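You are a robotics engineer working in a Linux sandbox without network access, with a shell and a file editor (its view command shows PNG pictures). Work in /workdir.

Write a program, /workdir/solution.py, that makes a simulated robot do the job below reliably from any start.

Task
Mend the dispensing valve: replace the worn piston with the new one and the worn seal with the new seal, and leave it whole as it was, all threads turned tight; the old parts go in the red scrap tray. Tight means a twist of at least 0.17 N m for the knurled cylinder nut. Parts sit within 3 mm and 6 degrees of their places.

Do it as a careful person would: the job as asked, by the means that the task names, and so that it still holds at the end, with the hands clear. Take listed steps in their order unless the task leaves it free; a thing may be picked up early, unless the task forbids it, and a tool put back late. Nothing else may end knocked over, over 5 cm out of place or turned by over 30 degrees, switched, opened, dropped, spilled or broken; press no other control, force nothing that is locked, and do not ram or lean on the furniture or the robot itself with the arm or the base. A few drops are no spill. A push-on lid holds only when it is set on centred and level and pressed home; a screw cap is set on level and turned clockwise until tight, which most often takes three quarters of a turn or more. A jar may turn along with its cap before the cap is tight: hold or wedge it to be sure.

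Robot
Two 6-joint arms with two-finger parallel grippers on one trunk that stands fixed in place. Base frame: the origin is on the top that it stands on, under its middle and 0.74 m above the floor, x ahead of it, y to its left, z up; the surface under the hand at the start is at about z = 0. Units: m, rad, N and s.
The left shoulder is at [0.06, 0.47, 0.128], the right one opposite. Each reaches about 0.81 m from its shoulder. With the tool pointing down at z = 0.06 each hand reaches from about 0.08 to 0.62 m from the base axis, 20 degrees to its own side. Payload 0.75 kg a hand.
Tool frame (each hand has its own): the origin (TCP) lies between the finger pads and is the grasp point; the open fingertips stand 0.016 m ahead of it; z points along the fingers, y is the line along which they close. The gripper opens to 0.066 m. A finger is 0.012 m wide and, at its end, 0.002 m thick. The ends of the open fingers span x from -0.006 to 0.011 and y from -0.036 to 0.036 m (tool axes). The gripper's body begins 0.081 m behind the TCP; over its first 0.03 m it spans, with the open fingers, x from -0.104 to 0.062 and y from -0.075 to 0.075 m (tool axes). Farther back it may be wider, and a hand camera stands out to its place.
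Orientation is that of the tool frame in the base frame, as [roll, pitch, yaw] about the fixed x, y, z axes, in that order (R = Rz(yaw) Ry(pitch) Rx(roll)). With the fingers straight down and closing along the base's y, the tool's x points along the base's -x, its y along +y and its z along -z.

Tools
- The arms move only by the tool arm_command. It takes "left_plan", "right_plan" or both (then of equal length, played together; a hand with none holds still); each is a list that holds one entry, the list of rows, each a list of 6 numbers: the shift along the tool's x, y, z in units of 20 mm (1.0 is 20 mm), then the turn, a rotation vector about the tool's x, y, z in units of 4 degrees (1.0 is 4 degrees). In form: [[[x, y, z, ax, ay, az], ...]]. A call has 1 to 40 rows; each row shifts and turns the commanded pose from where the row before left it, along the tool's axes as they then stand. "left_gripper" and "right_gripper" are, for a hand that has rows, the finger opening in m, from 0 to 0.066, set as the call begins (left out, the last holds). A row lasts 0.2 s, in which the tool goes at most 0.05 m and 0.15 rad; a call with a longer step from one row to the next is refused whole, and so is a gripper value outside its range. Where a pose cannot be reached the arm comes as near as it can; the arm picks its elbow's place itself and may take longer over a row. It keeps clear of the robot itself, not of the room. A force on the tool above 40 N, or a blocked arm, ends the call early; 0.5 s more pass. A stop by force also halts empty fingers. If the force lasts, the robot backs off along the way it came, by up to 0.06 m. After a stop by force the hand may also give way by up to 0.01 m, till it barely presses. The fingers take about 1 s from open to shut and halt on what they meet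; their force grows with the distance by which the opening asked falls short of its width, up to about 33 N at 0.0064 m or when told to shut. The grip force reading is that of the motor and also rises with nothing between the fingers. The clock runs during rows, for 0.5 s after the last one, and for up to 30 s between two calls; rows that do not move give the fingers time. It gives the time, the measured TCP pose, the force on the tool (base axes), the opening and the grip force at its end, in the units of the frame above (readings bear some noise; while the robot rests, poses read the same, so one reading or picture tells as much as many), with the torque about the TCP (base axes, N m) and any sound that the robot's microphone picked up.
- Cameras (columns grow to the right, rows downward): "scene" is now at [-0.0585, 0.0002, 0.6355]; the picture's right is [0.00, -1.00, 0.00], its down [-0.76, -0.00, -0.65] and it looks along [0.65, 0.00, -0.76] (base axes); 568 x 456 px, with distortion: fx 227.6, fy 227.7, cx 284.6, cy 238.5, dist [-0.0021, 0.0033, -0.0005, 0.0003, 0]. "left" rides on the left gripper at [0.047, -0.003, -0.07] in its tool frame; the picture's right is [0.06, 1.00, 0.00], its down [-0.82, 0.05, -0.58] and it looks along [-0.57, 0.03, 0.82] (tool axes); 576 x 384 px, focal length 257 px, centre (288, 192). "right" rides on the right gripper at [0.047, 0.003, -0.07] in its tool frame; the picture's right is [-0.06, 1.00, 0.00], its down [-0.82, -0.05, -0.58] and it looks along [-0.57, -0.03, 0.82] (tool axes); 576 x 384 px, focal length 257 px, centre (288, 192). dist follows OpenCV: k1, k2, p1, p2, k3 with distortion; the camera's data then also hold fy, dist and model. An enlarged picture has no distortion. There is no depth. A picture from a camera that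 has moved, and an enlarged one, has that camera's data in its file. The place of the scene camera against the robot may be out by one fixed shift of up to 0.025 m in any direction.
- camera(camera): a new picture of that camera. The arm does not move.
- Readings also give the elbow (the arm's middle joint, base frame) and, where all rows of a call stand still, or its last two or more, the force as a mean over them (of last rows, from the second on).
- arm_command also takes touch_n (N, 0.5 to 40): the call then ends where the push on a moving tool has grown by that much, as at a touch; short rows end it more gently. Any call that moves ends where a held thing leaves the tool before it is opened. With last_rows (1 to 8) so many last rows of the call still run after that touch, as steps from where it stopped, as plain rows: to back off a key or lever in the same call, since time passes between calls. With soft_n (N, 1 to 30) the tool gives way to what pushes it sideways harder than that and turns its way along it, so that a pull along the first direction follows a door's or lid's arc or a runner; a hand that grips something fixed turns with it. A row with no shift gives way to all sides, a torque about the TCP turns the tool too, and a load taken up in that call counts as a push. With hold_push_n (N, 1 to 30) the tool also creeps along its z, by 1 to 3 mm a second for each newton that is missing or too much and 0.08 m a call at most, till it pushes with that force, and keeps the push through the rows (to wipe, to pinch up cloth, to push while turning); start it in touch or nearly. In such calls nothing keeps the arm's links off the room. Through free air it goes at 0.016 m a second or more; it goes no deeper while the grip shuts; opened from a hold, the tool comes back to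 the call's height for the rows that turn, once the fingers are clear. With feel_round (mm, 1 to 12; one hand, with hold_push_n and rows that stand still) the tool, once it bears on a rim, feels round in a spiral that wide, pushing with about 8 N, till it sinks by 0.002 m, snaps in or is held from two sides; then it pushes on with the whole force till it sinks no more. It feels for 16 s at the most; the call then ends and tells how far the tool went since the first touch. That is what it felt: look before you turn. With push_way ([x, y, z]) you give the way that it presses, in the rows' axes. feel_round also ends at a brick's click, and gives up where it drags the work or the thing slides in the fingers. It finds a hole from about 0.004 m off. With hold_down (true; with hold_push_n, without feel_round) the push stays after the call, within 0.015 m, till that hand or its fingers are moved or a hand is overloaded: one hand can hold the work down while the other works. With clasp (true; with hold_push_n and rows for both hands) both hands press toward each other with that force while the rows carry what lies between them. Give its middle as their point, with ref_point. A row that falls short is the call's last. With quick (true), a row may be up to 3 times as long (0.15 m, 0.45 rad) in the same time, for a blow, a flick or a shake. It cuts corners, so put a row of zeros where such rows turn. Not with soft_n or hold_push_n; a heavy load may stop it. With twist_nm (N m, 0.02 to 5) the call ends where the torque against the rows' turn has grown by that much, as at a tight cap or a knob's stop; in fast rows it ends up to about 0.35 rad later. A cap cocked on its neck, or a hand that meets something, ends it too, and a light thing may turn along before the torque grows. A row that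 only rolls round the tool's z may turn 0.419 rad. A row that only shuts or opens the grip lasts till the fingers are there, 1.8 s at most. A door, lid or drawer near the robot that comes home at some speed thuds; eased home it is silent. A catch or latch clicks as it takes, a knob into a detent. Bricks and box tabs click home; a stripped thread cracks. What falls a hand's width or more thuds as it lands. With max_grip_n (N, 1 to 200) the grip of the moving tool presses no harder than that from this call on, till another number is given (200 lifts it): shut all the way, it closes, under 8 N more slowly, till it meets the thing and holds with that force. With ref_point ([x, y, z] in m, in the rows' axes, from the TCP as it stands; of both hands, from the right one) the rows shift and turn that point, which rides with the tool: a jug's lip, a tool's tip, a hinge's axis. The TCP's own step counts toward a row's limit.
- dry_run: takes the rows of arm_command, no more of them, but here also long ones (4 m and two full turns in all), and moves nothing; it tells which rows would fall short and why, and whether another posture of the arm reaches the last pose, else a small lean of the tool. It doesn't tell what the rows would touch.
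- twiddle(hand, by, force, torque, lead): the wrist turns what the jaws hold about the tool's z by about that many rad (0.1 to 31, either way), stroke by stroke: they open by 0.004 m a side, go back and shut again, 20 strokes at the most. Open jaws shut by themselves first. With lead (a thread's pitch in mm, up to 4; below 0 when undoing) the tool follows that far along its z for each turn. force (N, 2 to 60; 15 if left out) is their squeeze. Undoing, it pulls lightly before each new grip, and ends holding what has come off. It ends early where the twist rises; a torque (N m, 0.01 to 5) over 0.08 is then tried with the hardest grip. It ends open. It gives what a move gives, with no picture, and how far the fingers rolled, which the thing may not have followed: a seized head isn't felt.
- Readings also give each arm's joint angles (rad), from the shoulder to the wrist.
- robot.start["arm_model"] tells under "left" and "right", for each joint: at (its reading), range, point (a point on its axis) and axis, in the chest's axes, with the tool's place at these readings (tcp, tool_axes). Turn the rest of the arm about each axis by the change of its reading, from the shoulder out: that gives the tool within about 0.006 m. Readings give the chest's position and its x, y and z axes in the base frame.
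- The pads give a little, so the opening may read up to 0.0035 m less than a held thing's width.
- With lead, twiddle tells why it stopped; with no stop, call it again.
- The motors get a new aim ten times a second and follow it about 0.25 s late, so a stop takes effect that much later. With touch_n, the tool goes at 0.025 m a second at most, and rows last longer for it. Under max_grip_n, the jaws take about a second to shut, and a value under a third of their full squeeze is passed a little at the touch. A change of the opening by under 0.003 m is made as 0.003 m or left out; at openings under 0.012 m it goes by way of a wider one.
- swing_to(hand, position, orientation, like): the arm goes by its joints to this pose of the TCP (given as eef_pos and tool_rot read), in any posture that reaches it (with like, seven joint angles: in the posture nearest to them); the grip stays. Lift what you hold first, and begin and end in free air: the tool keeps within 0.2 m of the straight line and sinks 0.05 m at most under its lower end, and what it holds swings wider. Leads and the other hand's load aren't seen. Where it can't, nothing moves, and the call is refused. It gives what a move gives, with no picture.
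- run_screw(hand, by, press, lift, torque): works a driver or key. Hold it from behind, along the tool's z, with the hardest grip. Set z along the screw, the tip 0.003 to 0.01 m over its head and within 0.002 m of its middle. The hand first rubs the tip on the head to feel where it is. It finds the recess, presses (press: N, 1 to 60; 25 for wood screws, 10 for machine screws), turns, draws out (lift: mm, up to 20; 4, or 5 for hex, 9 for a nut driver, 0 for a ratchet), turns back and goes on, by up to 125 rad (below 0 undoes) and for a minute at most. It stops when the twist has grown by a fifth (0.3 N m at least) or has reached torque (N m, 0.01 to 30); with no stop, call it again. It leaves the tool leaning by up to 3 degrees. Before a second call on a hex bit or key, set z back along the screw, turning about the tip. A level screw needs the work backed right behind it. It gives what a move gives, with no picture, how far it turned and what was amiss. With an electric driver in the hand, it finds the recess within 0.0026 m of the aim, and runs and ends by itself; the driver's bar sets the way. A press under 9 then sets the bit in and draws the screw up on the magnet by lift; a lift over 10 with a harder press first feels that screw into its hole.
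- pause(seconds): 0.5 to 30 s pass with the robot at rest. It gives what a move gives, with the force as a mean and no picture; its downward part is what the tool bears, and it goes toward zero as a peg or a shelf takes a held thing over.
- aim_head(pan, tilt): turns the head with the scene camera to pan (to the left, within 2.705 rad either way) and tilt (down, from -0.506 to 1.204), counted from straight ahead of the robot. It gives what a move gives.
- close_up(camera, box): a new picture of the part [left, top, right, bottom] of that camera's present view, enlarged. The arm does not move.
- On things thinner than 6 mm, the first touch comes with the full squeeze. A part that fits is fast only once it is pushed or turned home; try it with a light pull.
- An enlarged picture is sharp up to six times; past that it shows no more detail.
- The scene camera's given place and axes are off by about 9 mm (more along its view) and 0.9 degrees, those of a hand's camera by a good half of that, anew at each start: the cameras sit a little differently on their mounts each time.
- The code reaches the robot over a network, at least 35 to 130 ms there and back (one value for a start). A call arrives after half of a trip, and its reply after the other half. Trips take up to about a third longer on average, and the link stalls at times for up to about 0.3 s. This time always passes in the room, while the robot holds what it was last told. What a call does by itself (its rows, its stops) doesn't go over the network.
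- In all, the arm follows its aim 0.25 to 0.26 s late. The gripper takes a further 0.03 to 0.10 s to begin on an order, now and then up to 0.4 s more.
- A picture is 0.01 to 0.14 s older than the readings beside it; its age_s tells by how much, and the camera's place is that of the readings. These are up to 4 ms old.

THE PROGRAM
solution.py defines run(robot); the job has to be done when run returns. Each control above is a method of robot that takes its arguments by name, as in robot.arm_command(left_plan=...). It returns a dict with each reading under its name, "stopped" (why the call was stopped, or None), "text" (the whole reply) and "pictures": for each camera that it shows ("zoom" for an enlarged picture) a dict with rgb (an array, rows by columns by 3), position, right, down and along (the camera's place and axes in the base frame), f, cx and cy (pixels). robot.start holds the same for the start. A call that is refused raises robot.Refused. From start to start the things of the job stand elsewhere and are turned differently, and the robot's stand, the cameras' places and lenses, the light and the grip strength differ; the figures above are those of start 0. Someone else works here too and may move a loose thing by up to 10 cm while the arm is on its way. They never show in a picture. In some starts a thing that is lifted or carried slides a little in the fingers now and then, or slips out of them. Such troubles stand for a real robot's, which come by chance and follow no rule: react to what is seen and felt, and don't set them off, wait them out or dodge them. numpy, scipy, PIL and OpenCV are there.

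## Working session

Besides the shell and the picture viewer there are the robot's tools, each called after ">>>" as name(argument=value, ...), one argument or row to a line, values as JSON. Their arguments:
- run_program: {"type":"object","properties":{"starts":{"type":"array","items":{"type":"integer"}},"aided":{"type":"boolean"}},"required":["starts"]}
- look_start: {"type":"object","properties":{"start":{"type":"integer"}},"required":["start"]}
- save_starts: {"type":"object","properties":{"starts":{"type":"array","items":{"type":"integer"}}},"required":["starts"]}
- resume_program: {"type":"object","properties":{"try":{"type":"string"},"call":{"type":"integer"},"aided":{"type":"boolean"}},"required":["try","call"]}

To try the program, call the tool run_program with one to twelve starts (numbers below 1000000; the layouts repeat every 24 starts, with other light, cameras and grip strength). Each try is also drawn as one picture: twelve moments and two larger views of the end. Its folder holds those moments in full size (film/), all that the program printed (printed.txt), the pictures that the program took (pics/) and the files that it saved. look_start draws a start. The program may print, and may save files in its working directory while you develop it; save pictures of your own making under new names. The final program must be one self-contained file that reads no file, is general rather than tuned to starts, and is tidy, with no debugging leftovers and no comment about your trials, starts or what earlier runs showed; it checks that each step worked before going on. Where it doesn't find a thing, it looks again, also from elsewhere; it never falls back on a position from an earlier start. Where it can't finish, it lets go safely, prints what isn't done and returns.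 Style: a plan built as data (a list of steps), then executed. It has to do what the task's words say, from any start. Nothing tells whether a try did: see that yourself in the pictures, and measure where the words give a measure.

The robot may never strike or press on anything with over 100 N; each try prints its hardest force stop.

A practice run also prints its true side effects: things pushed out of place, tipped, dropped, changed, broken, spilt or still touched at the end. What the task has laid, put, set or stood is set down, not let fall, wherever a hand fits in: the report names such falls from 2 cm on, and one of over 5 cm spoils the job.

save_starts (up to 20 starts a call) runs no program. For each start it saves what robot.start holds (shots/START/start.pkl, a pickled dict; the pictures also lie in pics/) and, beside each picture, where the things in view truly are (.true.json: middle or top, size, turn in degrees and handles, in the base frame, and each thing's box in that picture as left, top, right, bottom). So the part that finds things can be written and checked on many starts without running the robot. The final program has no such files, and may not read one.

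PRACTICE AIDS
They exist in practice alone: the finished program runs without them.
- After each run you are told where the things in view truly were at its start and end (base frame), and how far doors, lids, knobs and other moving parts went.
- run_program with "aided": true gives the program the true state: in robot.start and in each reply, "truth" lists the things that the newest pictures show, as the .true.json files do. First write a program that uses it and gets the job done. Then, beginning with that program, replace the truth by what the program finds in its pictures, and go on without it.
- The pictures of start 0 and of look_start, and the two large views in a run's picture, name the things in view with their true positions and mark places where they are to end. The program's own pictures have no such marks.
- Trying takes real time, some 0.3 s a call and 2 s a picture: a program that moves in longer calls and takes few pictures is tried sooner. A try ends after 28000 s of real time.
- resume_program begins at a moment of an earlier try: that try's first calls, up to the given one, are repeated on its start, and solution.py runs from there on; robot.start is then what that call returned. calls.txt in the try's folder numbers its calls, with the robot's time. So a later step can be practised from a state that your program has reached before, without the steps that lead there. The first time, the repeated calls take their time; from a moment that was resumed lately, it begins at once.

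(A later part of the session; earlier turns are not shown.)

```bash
        self.seat = None if seat is None else pose(np.array(seat) * MM)
        self.T = self.seat if seated else None
        self.arm = self.grasp = None

    @property
    def pose(self):
        return self.arm.tool @ inv(self.grasp) if self.arm else self.T

    @property
    def middle(self):
        return apply(self.pose, self.kind.anchor)

    def seen_at(self, T):
        """Takes a new pose, turned about its own axis so as to be most like the old one."""
        if self.T is not None:
            turn = inv(T) @ self.T
            turn = np.arctan2(turn[1, 0] - turn[0, 1], turn[0, 0] + turn[1, 1])
            T = spun(T, turn if self.kind.round else np.pi * round(turn / np.pi))
        self.T = T


class Head:
    """The scene camera; fix takes the poses that it gives into the valve's frame."""

    def __init__(self, robot):
        self.robot, self.mat, self.fix, self.whole = robot, mat_tint(robot.start["pictures"]["scene"]), np.eye(4), None

    def turn(self, pan, tilt):
        self.robot.aim_head(pan=pan, tilt=tilt)
        self.picture()

    def picture(self, at=None, radius=0.0):
        if at is None:
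            picture = self.whole = self.robot.camera(camera="scene")["pictures"]["scene"]
        else:
            box = View(self.whole).box(apply(inv(self.fix), at), radius)
            picture = self.robot.close_up(camera="scene", box=box)["pictures"]["zoom"]
        view = View(picture, mat=self.mat)
        view.T = self.fix @ view.T
        return view


class Bench:
    """The robot and the things round it."""

    def __init__(self, robot):
        self.robot, self.head = robot, Head(robot)
        self.left, self.right = self.arms = Arm(robot, "left"), Arm(robot, "right")
        self.things = {thing.name: thing for thing in (
            Thing("left nut", NUT, (0, STUD, 124), 9, True), Thing("right nut", NUT, (0, -STUD, 124), 9, True),
            Thing("cylinder", CYLINDER, (0, 0, 72), 61, True), Thing("spring", SPRING, (0, 0, 98), 10, True),
            Thing("worn piston", WORN_PISTON, (0, 0, 50), 34, True), Thing("worn seal", WORN_SEAL, (0, 0, 62), 10, True),
            Thing("tray", TRAY), Thing("holder", HOLDER),
            Thing("new piston", PISTON, (0, 0, 50), 34), Thing("new seal", SEAL, (0, 0, 62), 10))}
        self.clutter, self.bare = np.zeros((0, 3)), np.zeros((0, 3))

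    def valve(self, but=None):
        """The solids of the valve as far as it is put together, with their poses."""
        parts = [thing for thing in self.things.values() if thing.seated and thing is not but]
        if self.things["cylinder"].seated:
            parts = [thing for thing in parts if thing.kind in (CYLINDER, NUT)]
        return [(STAND, np.eye(4))] + [(thing.kind.shape, thing.T) for thing in parts]

    def loose(self, but=None):
        return [(thing.kind.shape, thing.pose) for thing in self.things.values()
                if not thing.seated and thing is not but and thing.pose is not None]

    def screens(self, camera, but=None):
        """All that may hide something from a camera."""
        robot = [camera.fingers] if camera in self.arms else self.left.body() + self.right.body()
        return self.valve(but) + self.loose(but) + robot

    def cloud(self, but=None):
        """Points on all that the hand has to keep clear of."""
        solids = self.valve(but) + self.loose(but) + [(HEAD_POLE, self.left.base)]
        return np.vstack([apply(T, shape.skin) for shape, T in solids] + [self.clutter])

    def find_valve(self, camera, view, near, reach):
        """The valve's pose in the frame of a view, found by its blue cylinder, or None."""
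        lift, T = pose(self.things["cylinder"].seat[:3, 3]), view.T
        view.T = inv(lift) @ T
        best = (0.5, None)
        for point in candidates(view, CYLINDER, [], near, reach)[:3]:
            for _, guess in guesses(view, CYLINDER, [], point):
                close = camera.picture(apply(lift, point), 0.11)
                close.T = inv(guess) @ close.T
                before = close.T
                match = register(close, self.valve(), [camera.fingers] if camera in self.arms else [], 0.01,
                                 (0.03, 0.05 if camera in self.arms else 0.016), (6, 5, 4, 3, 2, 1.5, 1, 0.7))
                log("  valve? share %.2f n %d" % (match.share, match.count), guess[:3, 3] * 1000, match.numbers * 1000); keep("valve", close, self.valve())  #dev
                if match.share > best[0]:
                    best = match.share, guess @ before @ inv(close.T)
            if best[1] is not None:
                break
        view.T = T
        return best[1]

    def look(self, arm, search=0.0):
        """Corrects where the arm thinks its hand is, by the valve in its camera's picture."""
        view = arm.picture()
        before = view.T  #dev
        match = register(view, self.valve(), self.loose() + [arm.fingers], search)
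        log("   look share %.2f n %d" % (match.share, match.count), gap(before @ inv(arm.mount), view.T @ inv(arm.mount)) * 1000); keep("look", view, self.valve(), self.loose() + [arm.fingers])  #dev
        if match.share > 0.55 and match.count > 40:
            arm.learn(view.T, match.information)
            return True
        return False

    def seek(self, camera, view, thing, near=(0, -0.03, 0), reach=0.36):
        """Searches a view for a loose thing, with a closer look at each likely patch."""
        known, best = self.screens(camera, thing), (0.42, None)
        for point in candidates(view, thing.kind, known, near, reach)[:5]:
            close = camera.picture(point, 2 * thing.kind.radius + 0.02)
            sure, T = identify(close, thing.kind, known, point, 0.003 if camera in self.arms else 0.0003)
            log("   seek", thing.name, point * 1000, "sure %.2f" % sure); keep("seek", close, [(thing.kind.shape, T)] if sure else [], known)  #dev
            best = max(best, (sure, T), key=lambda pair: pair[0])
            if best[0] > 0.55:
                break
        if best[1] is not None:
            thing.seen_at(best[1])
            self.clutter = self.clutter[np.linalg.norm((self.clutter - thing.middle)[:, :2], axis=1) > 1.5 * thing.kind.radius + 0.01]
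        return best[1] is not None

    def glance(self):
        """Checks with the head that the loose things are where they were, and searches for those that are not."""
        view = self.head.picture(np.array([0, 0.02, 0]), 0.33)
        keep("glance", view, self.loose(), self.valve())  #dev
        for thing in self.things.values():
            if thing.seated or thing.arm or self.scrapped(thing):
                continue
            if thing.T is not None:
                colour, judged = colour_score(view, thing.kind, thing.T, self.screens(self.head, thing))
                if judged < 0.5 or colour > (0.4 if thing.kind is TRAY else -0.5):
                    continue
                log("   gone:", thing.name, "colour %.2f judged %.2f" % (colour, judged))  #dev
            if not self.seek(self.head, view, thing, reach=0.45 if thing.kind is TRAY else 0.36):
                thing.T = None

    def scrapped(self, thing):
        tray = self.things["tray"]
        if thing.kind not in (WORN_PISTON, WORN_SEAL) or thing.T is None or thing.arm or tray.T is None:
            return False
        return bool(np.all(np.abs(apply(inv(tray.T), thing.middle)) < [0.06, 0.045, 0.05]))

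    def chart(self):
        """Notes with the head where the mat is bare and what else stands on it."""
        view = self.head.picture()
        known = self.screens(self.head)
        chart = Chart(view, known, (0.1, 0, 0), 0.6, 0.005)
        chart.other *= ~chart.shadow(known, 0.012)
        self.clutter = clutter(chart)
        self.bare = chart.points[::4, ::4][~chart.widen(~chart.mat | chart.hidden, 0.04)[::4, ::4]]
E
cat > plan.py <<'E'
from bench import *
# ---------------------------------------------------------------- planning

LEANS = np.radians(np.arange(-165, 181, 15))
RISE = 0.03


def room(tool, width, cloud):
    """The room round a hand at a pose. The very ends of the fingers, which have to come close, are left out."""
    local = apply(inv(tool), cloud)
    local = local[np.all(np.abs(local - [-0.02, 0, -0.11]) < [0.115, 0.11, 0.16], axis=1)]
    lowest = apply(tool, np.vstack(HAND.corners))[:, 2].min()
    return min(fingers_shape(round(width, 3), 12).distance(local), HAND.distance(local) - 0.004, lowest - 0.006, 0.03)


def forearm_room(arm, q, cloud):
    _, elbow, wrist = apply(arm.base, arm.chain.bones(q))
    along = np.clip((cloud - elbow) @ (wrist - elbow) / np.sum((wrist - elbow) ** 2), 0, 1)
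    return np.linalg.norm(cloud - elbow - np.outer(along, wrist - elbow), axis=1).min(initial=1) - 0.045


def posture(arm, tools, width, cloud):
    """What it costs the arm to take its tool through some poses; endless if it cannot, or has no room."""
    slant = angle(tools[0][:3, 2], -EZ)
    stretch = max(np.linalg.norm(apply(inv(arm.base) @ tool, -EZ * WRIST) - arm.chain.points[1]) for tool in tools)
    if slant > 1.0 or stretch > 0.59:
        return np.inf
    space = 1
    for tool in tools:
        space = min(space, room(tool, width, cloud))
        if space < 0.004:
            return np.inf
    q = arm.angles(tools[0])
    if q is None or q[4] < 0.35 or abs(q[3]) > 1.3 or abs(q[5]) > 2.9 or np.any(q[1:5] > arm.chain.limits[1, 1:5] - 0.08):
        return np.inf
    if forearm_room(arm, q, cloud) < 0.01:
        return np.inf
    return slant ** 2 + 0.4 * (1 - space / 0.03) ** 3 + 8 * max(stretch - 0.56, 0) + 0.02 * q[5] ** 2 + 0.05 * q[3] ** 2


def stance(arm, thing, poses, grasp, cloud):
    """Of some poses of a thing, the one at which the arm holds it best by a grasp: (cost, pose)."""
    best, kind = (np.inf, None), thing.kind
    for T in poses:
        tool = T @ grasp
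        tips = apply(tool, np.vstack(fingers_shape(round(kind.opening, 3)).corners))[:, 2].min()
        if abs(tool[2, 1]) < 0.15 and tips > apply(T, np.vstack(kind.shape.corners))[:, 2].min():
            near = cloud[np.linalg.norm(cloud - tool[:3, 3], axis=1) < 0.35]
            rise = thing.entry + 0.01 if T[2, 3] > 0.045 and angle(T[:3, 2], EZ) < 0.3 else RISE
            cost = posture(arm, [tool, backed(tool), moved(tool, EZ * rise)], kind.opening, near)
            best = min(best, (cost, T), key=first)
    return best


def first(pair):
    return pair[0]


def bare_spots(bench, thing, count):
    """Places on the mat, handy for the left arm, with room round them."""
    shoulder = apply(bench.left.base, bench.left.chain.points[1])
    away = np.linalg.norm((bench.bare - shoulder)[:, :2], axis=1)
    spots = bench.bare[(away > 0.27) & (away < 0.5)]
    free = cKDTree(bench.cloud(thing)[:, :2]).query(spots[:, :2])[0] - thing.kind.radius
    cost = np.linalg.norm(spots, axis=1) + 4 * np.maximum(0.06 - free, 0) + 100 * (free < 0.02)
    for other in bench.things.values():
        if other.kind in (PISTON, SEAL) and other is not thing and other.T is not None and not other.seated:
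            cost += 2 * np.maximum(0.13 - np.linalg.norm((spots - other.middle)[:, :2], axis=1), 0)
    chosen = []
    for k in np.argsort(cost):
        if cost[k] < 100 and len(chosen) < count and all(np.linalg.norm(spots[k] - spot) > 0.05 for spot in chosen):
            chosen.append(spots[k])
    return chosen


def rests(kind, spot, tilts):
    """The poses in which a thing may be set down on a spot."""
    return [T for tilt in tilts for heading in kind.headings(tilt, np.radians(30)) for T in kind.alike(kind.lying(spot, tilt, heading))]


def tray_places(bench, thing):
    """The poses in the tray that keep the thing clear of its walls and of what is in it, the roomiest first."""
    tray, cloud = bench.things["tray"].T, bench.cloud(thing)
    cloud = cloud[(cloud[:, 2] > 0.012) & (np.linalg.norm(cloud - tray[:3, 3], axis=1) < 0.1)]
    places = []
    for x in (-0.04, -0.02, 0.02, 0.04):
        spot = apply(tray, [x, 0, 0]) * [1, 1, 0] + EZ * 0.004
        for tilt in thing.kind.laid:
            for heading in thing.kind.headings(tilt, np.radians(30)):
                T = thing.kind.lying(spot, tilt, heading)
                if thing.kind.shape.distance(apply(inv(T), cloud)) > 0.009:
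                    places += thing.kind.alike(T)
    return places


def picks(arm, thing, T, cloud, most=np.pi):
    """For each lean of the hand by which the arm can take a thing that is at T: (cost, lean, the pose spun to suit)."""
    found = [(lean, stance(arm, thing, thing.kind.alike(T), thing.kind.grasp(lean), cloud)) for lean in LEANS if abs(lean) < most + 0.01]
    return [(cost, lean, T) for lean, (cost, T) in found if cost < np.inf]


def direct(bench, thing, places, on_valve):
    """The best way for the left arm to take a thing to one of some places: (arm, lean, its spun pose), or None."""
    arm, cloud, best = bench.left, bench.cloud(thing), (np.inf, None)
    for cost, lean, T in sorted(picks(arm, thing, thing.T, cloud, thing.kind.lean if on_valve else np.pi), key=first):
        if cost < best[0]:
            turn = inv(thing.T) @ T
            cost += stance(arm, thing, places if thing.kind.round else [place @ turn for place in places], thing.kind.grasp(lean), cloud)[0]
            best = min(best, (cost, (arm, lean, T)), key=first)
    return best[1]


def relay(bench, thing):
    """A move by either arm to a place on the mat from which the thing is easier to fit: (arm, lean, spun pose, places)."""
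    kind, cloud, tilt = thing.kind, bench.cloud(thing), angle(thing.T[:3, 2], EZ)
    ways = [(cost + 0.2 * (arm is bench.right), arm, lean, T) for arm in bench.arms for cost, lean, T in picks(arm, thing, thing.T, cloud)]
    ways.sort(key=first)
    best = (np.inf, None)
    for spot in bare_spots(bench, thing, 4):
        for laid in kind.laid:
            for heading in kind.headings(laid, np.radians(30)):
                place = kind.lying(spot, laid, heading)
                onward = min([cost + lean ** 2 for cost, lean, _ in picks(bench.left, thing, place, cloud, kind.lean)],
                             default=5 + laid if laid < tilt - 0.5 else np.inf)
                for cost, arm, lean, T in ways:
                    if cost + onward < best[0]:
                        cost += onward + stance(arm, thing, kind.alike(place), kind.grasp(lean), cloud)[0]
                        best = min(best, (cost, (arm, lean, T, kind.alike(place))), key=first)
    return best[1]


def route(bench, arm, goal, width):
    """Joint angles that take the arm, with what it holds, to the goal's; the shoulder lifts it over what is between."""
    held = next((thing for thing in bench.things.values() if thing.arm is arm), None)
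    cloud = bench.cloud(held)

    def space(q):
        tool = arm.tool_at(q, arm.errors)
        least = min(room(tool, width, cloud), forearm_room(arm, q, cloud), tool[2, 3] - 0.016)
        if held:
            T = tool @ inv(held.grasp)
            near = cloud[np.linalg.norm(cloud - T[:3, 3], axis=1) < 0.12]
            least = min(least, held.kind.shape.distance(apply(inv(T), near)), apply(T, np.vstack(held.kind.shape.corners))[:, 2].min())
        return least

    def clear(path, need):
        return all(space(q) > need for q in path)

    def raised(q, other):
        """The ways up from one end that have as much room as that end."""
        need = min(space(q) - 0.003, 0.01)
        for lift in (0, 0.05, 0.1, 0.16, 0.24, 0.34, 0.5):
            top = q - [0, lift, 0, 0, 0, 0]
            if not clear(arm.between(q, top, 0.02), need):
                return
            if space(top) > 0.02:
                yield lift, top

    tops = [(up + back, a, b) for up, a in raised(arm.q, goal) for back, b in raised(goal, arm.q)]
    for _, a, b in sorted(tops, key=first):
        if clear(arm.between(a, b, 0.02), 0.02):
            rising, sinking = (arm.between(p, q, 0.018) if p is not q and np.any(p != q) else [] for p, q in ((arm.q, a), (b, goal)))
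            return rising + [a] * bool(rising) + arm.between(a, b, 0.04) + [b] * bool(sinking) + sinking
    raise Trouble("the %s arm has no free way" % arm.side)


def viewpoint(bench, arm, at, yaw, slant, distance):
    """A pose, as near as may be to a yaw and a slant, from which the hand camera has a point in sight; or None."""
    cloud, best = bench.cloud(), (np.inf, None)
    for turn in np.radians([0, -25, 25, -50, 50]):
        for more in (0, -0.25, -0.5):
            R = down(yaw + turn) @ rot(EY * (slant + more))
            tool = pose(at - R @ [0.015, 0, distance], R)
            cost = posture(arm, [tool], 0.066, cloud) + (room(tool, 0.066, cloud) < 0.025) * np.inf if False else posture(arm, [tool], 0.066, cloud)
            if cost < np.inf and room(tool, 0.066, cloud) > 0.025:
                best = min(best, (turn ** 2 + 3 * more ** 2, tool), key=first)
    return best[1]
E
sed -i '/if False else posture/c\            cost = posture(arm, [tool], 0.066, cloud)' plan.py
sed -i 's/def raised(q, other)/def raised(q)/; s/raised(arm.q, goal)/raised(arm.q)/; s/raised(goal, arm.q)/raised(goal)/; s/if p is not q and np.any/if np.any/' plan.py
cat > build.py <<'E'
import sys,re,base64,zlib,pickle
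args=sys.argv[1:]; state='None'
if '--state' in args:
    i=args.index('--state'); start,first,blob=pickle.load(open(args[i+1],'rb')); del args[i:i+2]
    for p in start['pictures'].values(): p['rgb']=p['rgb']*0
    state=repr(base64.b64encode(zlib.compress(pickle.dumps((start,first,blob)))).decode())
files='geo.py see.py model.py find.py kin.py arm.py bench.py plan.py job.py'.split()+args
out=[re.sub(r'(?m)^from (geo|vis|kin|rec|arm|model|see|find|job|bench|plan) import \*\n','',open('/workdir/dev/'+f).read()) for f in files]
if 'dbg.py' not in args: out=[re.sub(r'(?m)^.*#dev\n','',t) for t in out]
text='\n\n'.join(out)+('\nSTATE=%s\n'%state if 'dbg.py' in args else '')
compile(text,'solution.py','exec')
open('/workdir/solution.py','w').write(text)
E
cat > t16.py <<'E'
"""offline planner test on the 24 layouts (truth poses)"""
import pickle,json,time,sys,builtins
builtins.log=lambda *a:0; builtins.keep=lambda *a,**k:0
from plan import *
np.set_printoptions(precision=0,suppress=True,linewidth=200)
class R: pass
def describe(arm,thing,T,lean):
    tool=T@thing.kind.grasp(lean); q=arm.angles(tool)
    return '%s lean %.0f slant %.0f yaw %.0f room %.0f q6 %.1f'%(arm.side[0],np.degrees(lean),np.degrees(angle(tool[:3,2],-EZ)),np.degrees(np.arctan2(-tool[0,1],tool[1,1])),1000*room(tool,thing.kind.opening,b.cloud(thing)),q[5])
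for s in map(int,sys.argv[1:]):
    r=R(); r.start=pickle.load(open(f'../shots/{s}/start.pkl','rb')); b=Bench(r); T={}
    for c in ('scene','left','right'):
        for t in json.load(open(f'../shots/{s}/pics/000_{c}.true.json'))['things']: T[t['name']]=t
    V=pose(np.array(T['blue air cylinder']['centre'])*[1,1,0])
    for a in b.arms: a.valve=V
    b.head.fix=inv(V); b.things['tray'].T=pose([0,.265,0]); b.things['holder'].T=pose([.1,-.135,0])
    for n in ('new seal','new piston'):
        t=T[n]; k=b.things[n].kind; tilt=np.radians({135:136}.get(t['tilt'],t['tilt']))
        head={0:-3.0,2:-2.9,9:1.0,11:-2.9,13:-2.9,20:-2.9,23:-2.9,6:2.1}.get(s,0)
        b.things[n].T=k.lying((np.array(t['centre'])-V[:3,3])*[1,1,0],tilt,head)
    pic=r.start['pictures']['scene']; b.head.picture=lambda *a:View(pic,inv(V)@View(pic).T,b.head.mat)
    b.chart(); t0=time.time(); print('start',s,'clutter',len(b.clutter),'bare',len(b.bare))
    for a in b.arms: a.q=HOME
    def go(name,what):
        th=b.things[name]
        for k in range(4):
            places={'park':lambda:[T for sp in bare_spots(b,th,2) for T in rests(th.kind,sp,th.kind.laid[:1])],'tray':lambda:tray_places(b,th),'seat':lambda:th.kind.alike(th.seat) if th.kind.round else [th.seat]}[what]()
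            w=direct(b,th,places,what=='seat' or th.seated); final=w is not None
            if final: arm,lean,T=w
            else:
                w=relay(b,th)
                if w is None: print('  ',name,'NO PLAN'); return
                arm,lean,T,places=w
            if not th.kind.round: turn=inv(th.T)@T; places=[p@turn for p in places]; th.seat=th.seat@turn
            G=th.kind.grasp(lean); cost,P=stance(arm,th,places,G,b.cloud(th))
            try:
                arm.q=route(b,arm,arm.angles(backed(T@G)),th.kind.opening)[-1]
                arm.q=arm.angles(moved(T@G,EZ*(th.entry+.01 if th.seated else RISE))); th.arm,th.grasp,th.seated=arm,G,False
                n=len(route(b,arm,arm.angles(moved(P@G,EZ*(th.entry+.01 if final and what=='seat' else RISE))),th.kind.width))
            except Trouble as e: print('  ',name,e); n=0
            th.arm=None; arm.q=arm.angles(backed(P@G)) if arm is b.left else HOME
            if name.startswith('new') or len(sys.argv)<4: print('  ',name,what if final else 'relay','|',describe(arm,th,T,lean),'->',apply(P,th.kind.anchor)[:2]*1000,'tilt %.0f'%np.degrees(angle(P[:3,2],EZ)),describe(arm,th,P,lean),'rows',n)
            th.T=P; th.seated=final and what=='seat'
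            if final: return
    for n in ('left nut','right nut','cylinder','spring'): go(n,'park')
    for n in ('worn piston','worn seal'): go(n,'tray')
    for n in ('new seal','new piston','spring','cylinder','left nut','right nut'): go(n,'seat')
    print('   t %.0f'%(time.time()-t0))
E
python3 t16.py 0 18
```

```text
start 0 clutter 3112 bare 696
   left nut park | l lean 0 slant 0 yaw -60 room 6 q6 -0.0 -> [-120.   60.] tilt 0 l lean 0 slant 0 yaw -105 room 20 q6 -0.6 rows 16
   right nut park | l lean 0 slant 0 yaw -60 room 6 q6 0.0 -> [  0. 140.] tilt 0 l lean 0 slant 0 yaw -0 room 23 q6 0.9 rows 19
   cylinder park | l lean 0 slant 0 yaw -90 room 13 q6 -0.5 -> [-140.  -60.] tilt 0 l lean 0 slant 0 yaw -90 room 30 q6 -0.2 rows 13
   spring park | l lean 0 slant 0 yaw -75 room 9 q6 -0.3 -> [ 80. 140.] tilt 0 l lean 0 slant 0 yaw -45 room 30 q6 -0.1 rows 15
   worn piston tray | l lean -30 slant 30 yaw -75 room 11 q6 -0.5 -> [-20. 265.] tilt 66 l lean -30 slant 36 yaw -60 room 7 q6 -0.2 rows 22
   worn seal tray | l lean 0 slant 0 yaw -75 room 5 q6 -0.3 -> [ 40. 265.] tilt 0 l lean 0 slant 0 yaw -0 room 15 q6 0.5 rows 21
   new seal seat | l lean 0 slant 0 yaw -67 room 21 q6 -0.3 -> [0. 0.] tilt 0 l lean 0 slant 0 yaw -75 room 5 q6 -0.3 rows 15
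   new piston relay | r lean -120 slant 16 yaw -172 room 28 q6 -1.7 -> [-200.  100.] tilt 90 r lean -120 slant 30 yaw 120 room 24 q6 -0.9 rows 35
   new piston relay | l lean 75 slant 15 yaw -60 room 30 q6 0.6 -> [-160.  140.] tilt 66 l lean 75 slant 9 yaw -0 room 30 q6 1.1 rows 9
   new piston seat | l lean -30 slant 36 yaw 180 room 24 q6 -0.9 -> [0. 0.] tilt 0 l lean -30 slant 30 yaw -75 room 11 q6 -0.5 rows 21
   spring seat | l lean 0 slant 0 yaw -45 room 30 q6 -0.1 -> [0. 0.] tilt 0 l lean 0 slant 0 yaw -75 room 9 q6 -0.3 rows 15
   cylinder seat | l lean 0 slant 0 yaw -90 room 30 q6 -0.2 -> [0. 0.] tilt 0 l lean 0 slant 0 yaw -90 room 13 q6 -0.5 rows 13
   left nut seat | l lean 0 slant 0 yaw -105 room 20 q6 -0.6 -> [ 0. 29.] tilt 0 l lean 0 slant 0 yaw -60 room 6 q6 -0.0 rows 17
   right nut seat | l lean 0 slant 0 yaw -0 room 22 q6 0.9 -> [  0. -29.] tilt 0 l lean 0 slant 0 yaw -60 room 6 q6 0.0 rows 20
   t 38
start 18 clutter 3229 bare 720
   left nut park | l lean 0 slant 0 yaw -60 room 6 q6 -0.0 -> [-120.  -60.] tilt 0 l lean 0 slant 0 yaw -75 room 21 q6 0.0 rows 15
   right nut park | l lean 0 slant 0 yaw -60 room 6 q6 0.0 -> [-100.  100.] tilt 0 l lean 0 slant 0 yaw -90 room 18 q6 -0.4 rows 18
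   cylinder park | l lean 0 slant 0 yaw -90 room 13 q6 -0.5 -> [-120.   20.] tilt 0 l lean 0 slant 0 yaw -60 room 22 q6 0.2 rows 15
   spring park | l lean 0 slant 0 yaw -75 room 9 q6 -0.3 -> [-180.  120.] tilt 0 l lean 0 slant 0 yaw -75 room 30 q6 0.1 rows 14
   worn piston tray | l lean -30 slant 30 yaw -75 room 11 q6 -0.5 -> [-20. 265.] tilt 66 l lean -30 slant 36 yaw -60 room 7 q6 -0.2 rows 22
   worn seal tray | l lean 0 slant 0 yaw -75 room 5 q6 -0.3 -> [ 20. 265.] tilt 0 l lean 0 slant 0 yaw -165 room 14 q6 -2.3 rows 32
   new seal seat | l lean 0 slant 0 yaw -75 room 17 q6 -0.5 -> [0. 0.] tilt 0 l lean 0 slant 0 yaw -75 room 5 q6 -0.3 rows 19
   new piston relay | r lean -30 slant 30 yaw 30 room 19 q6 0.4 -> [-180.  -40.] tilt 66 r lean -30 slant 36 yaw -60 room 12 q6 1.6 rows 34
   new piston the left arm has no free way
   new piston seat | l lean -45 slant 21 yaw -60 room 5 q6 0.3 -> [0. 0.] tilt 0 l lean -45 slant 45 yaw -90 room 10 q6 -1.5 rows 0
   spring seat | l lean 0 slant 0 yaw -75 room 30 q6 0.1 -> [0. 0.] tilt 0 l lean 0 slant 0 yaw -75 room 9 q6 -0.3 rows 14
   cylinder seat | l lean 0 slant 0 yaw -60 room 22 q6 0.2 -> [0. 0.] tilt 0 l lean 0 slant 0 yaw -90 room 13 q6 -0.5 rows 15
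   left nut seat | l lean 0 slant 0 yaw -75 room 21 q6 0.0 -> [ 0. 29.] tilt 0 l lean 0 slant 0 yaw -60 room 6 q6 -0.0 rows 16
   right nut seat | l lean 0 slant 0 yaw -90 room 18 q6 -0.4 -> [  0. -29.] tilt 0 l lean 0 slant 0 yaw -60 room 6 q6 0.0 rows 18
   t 31
```

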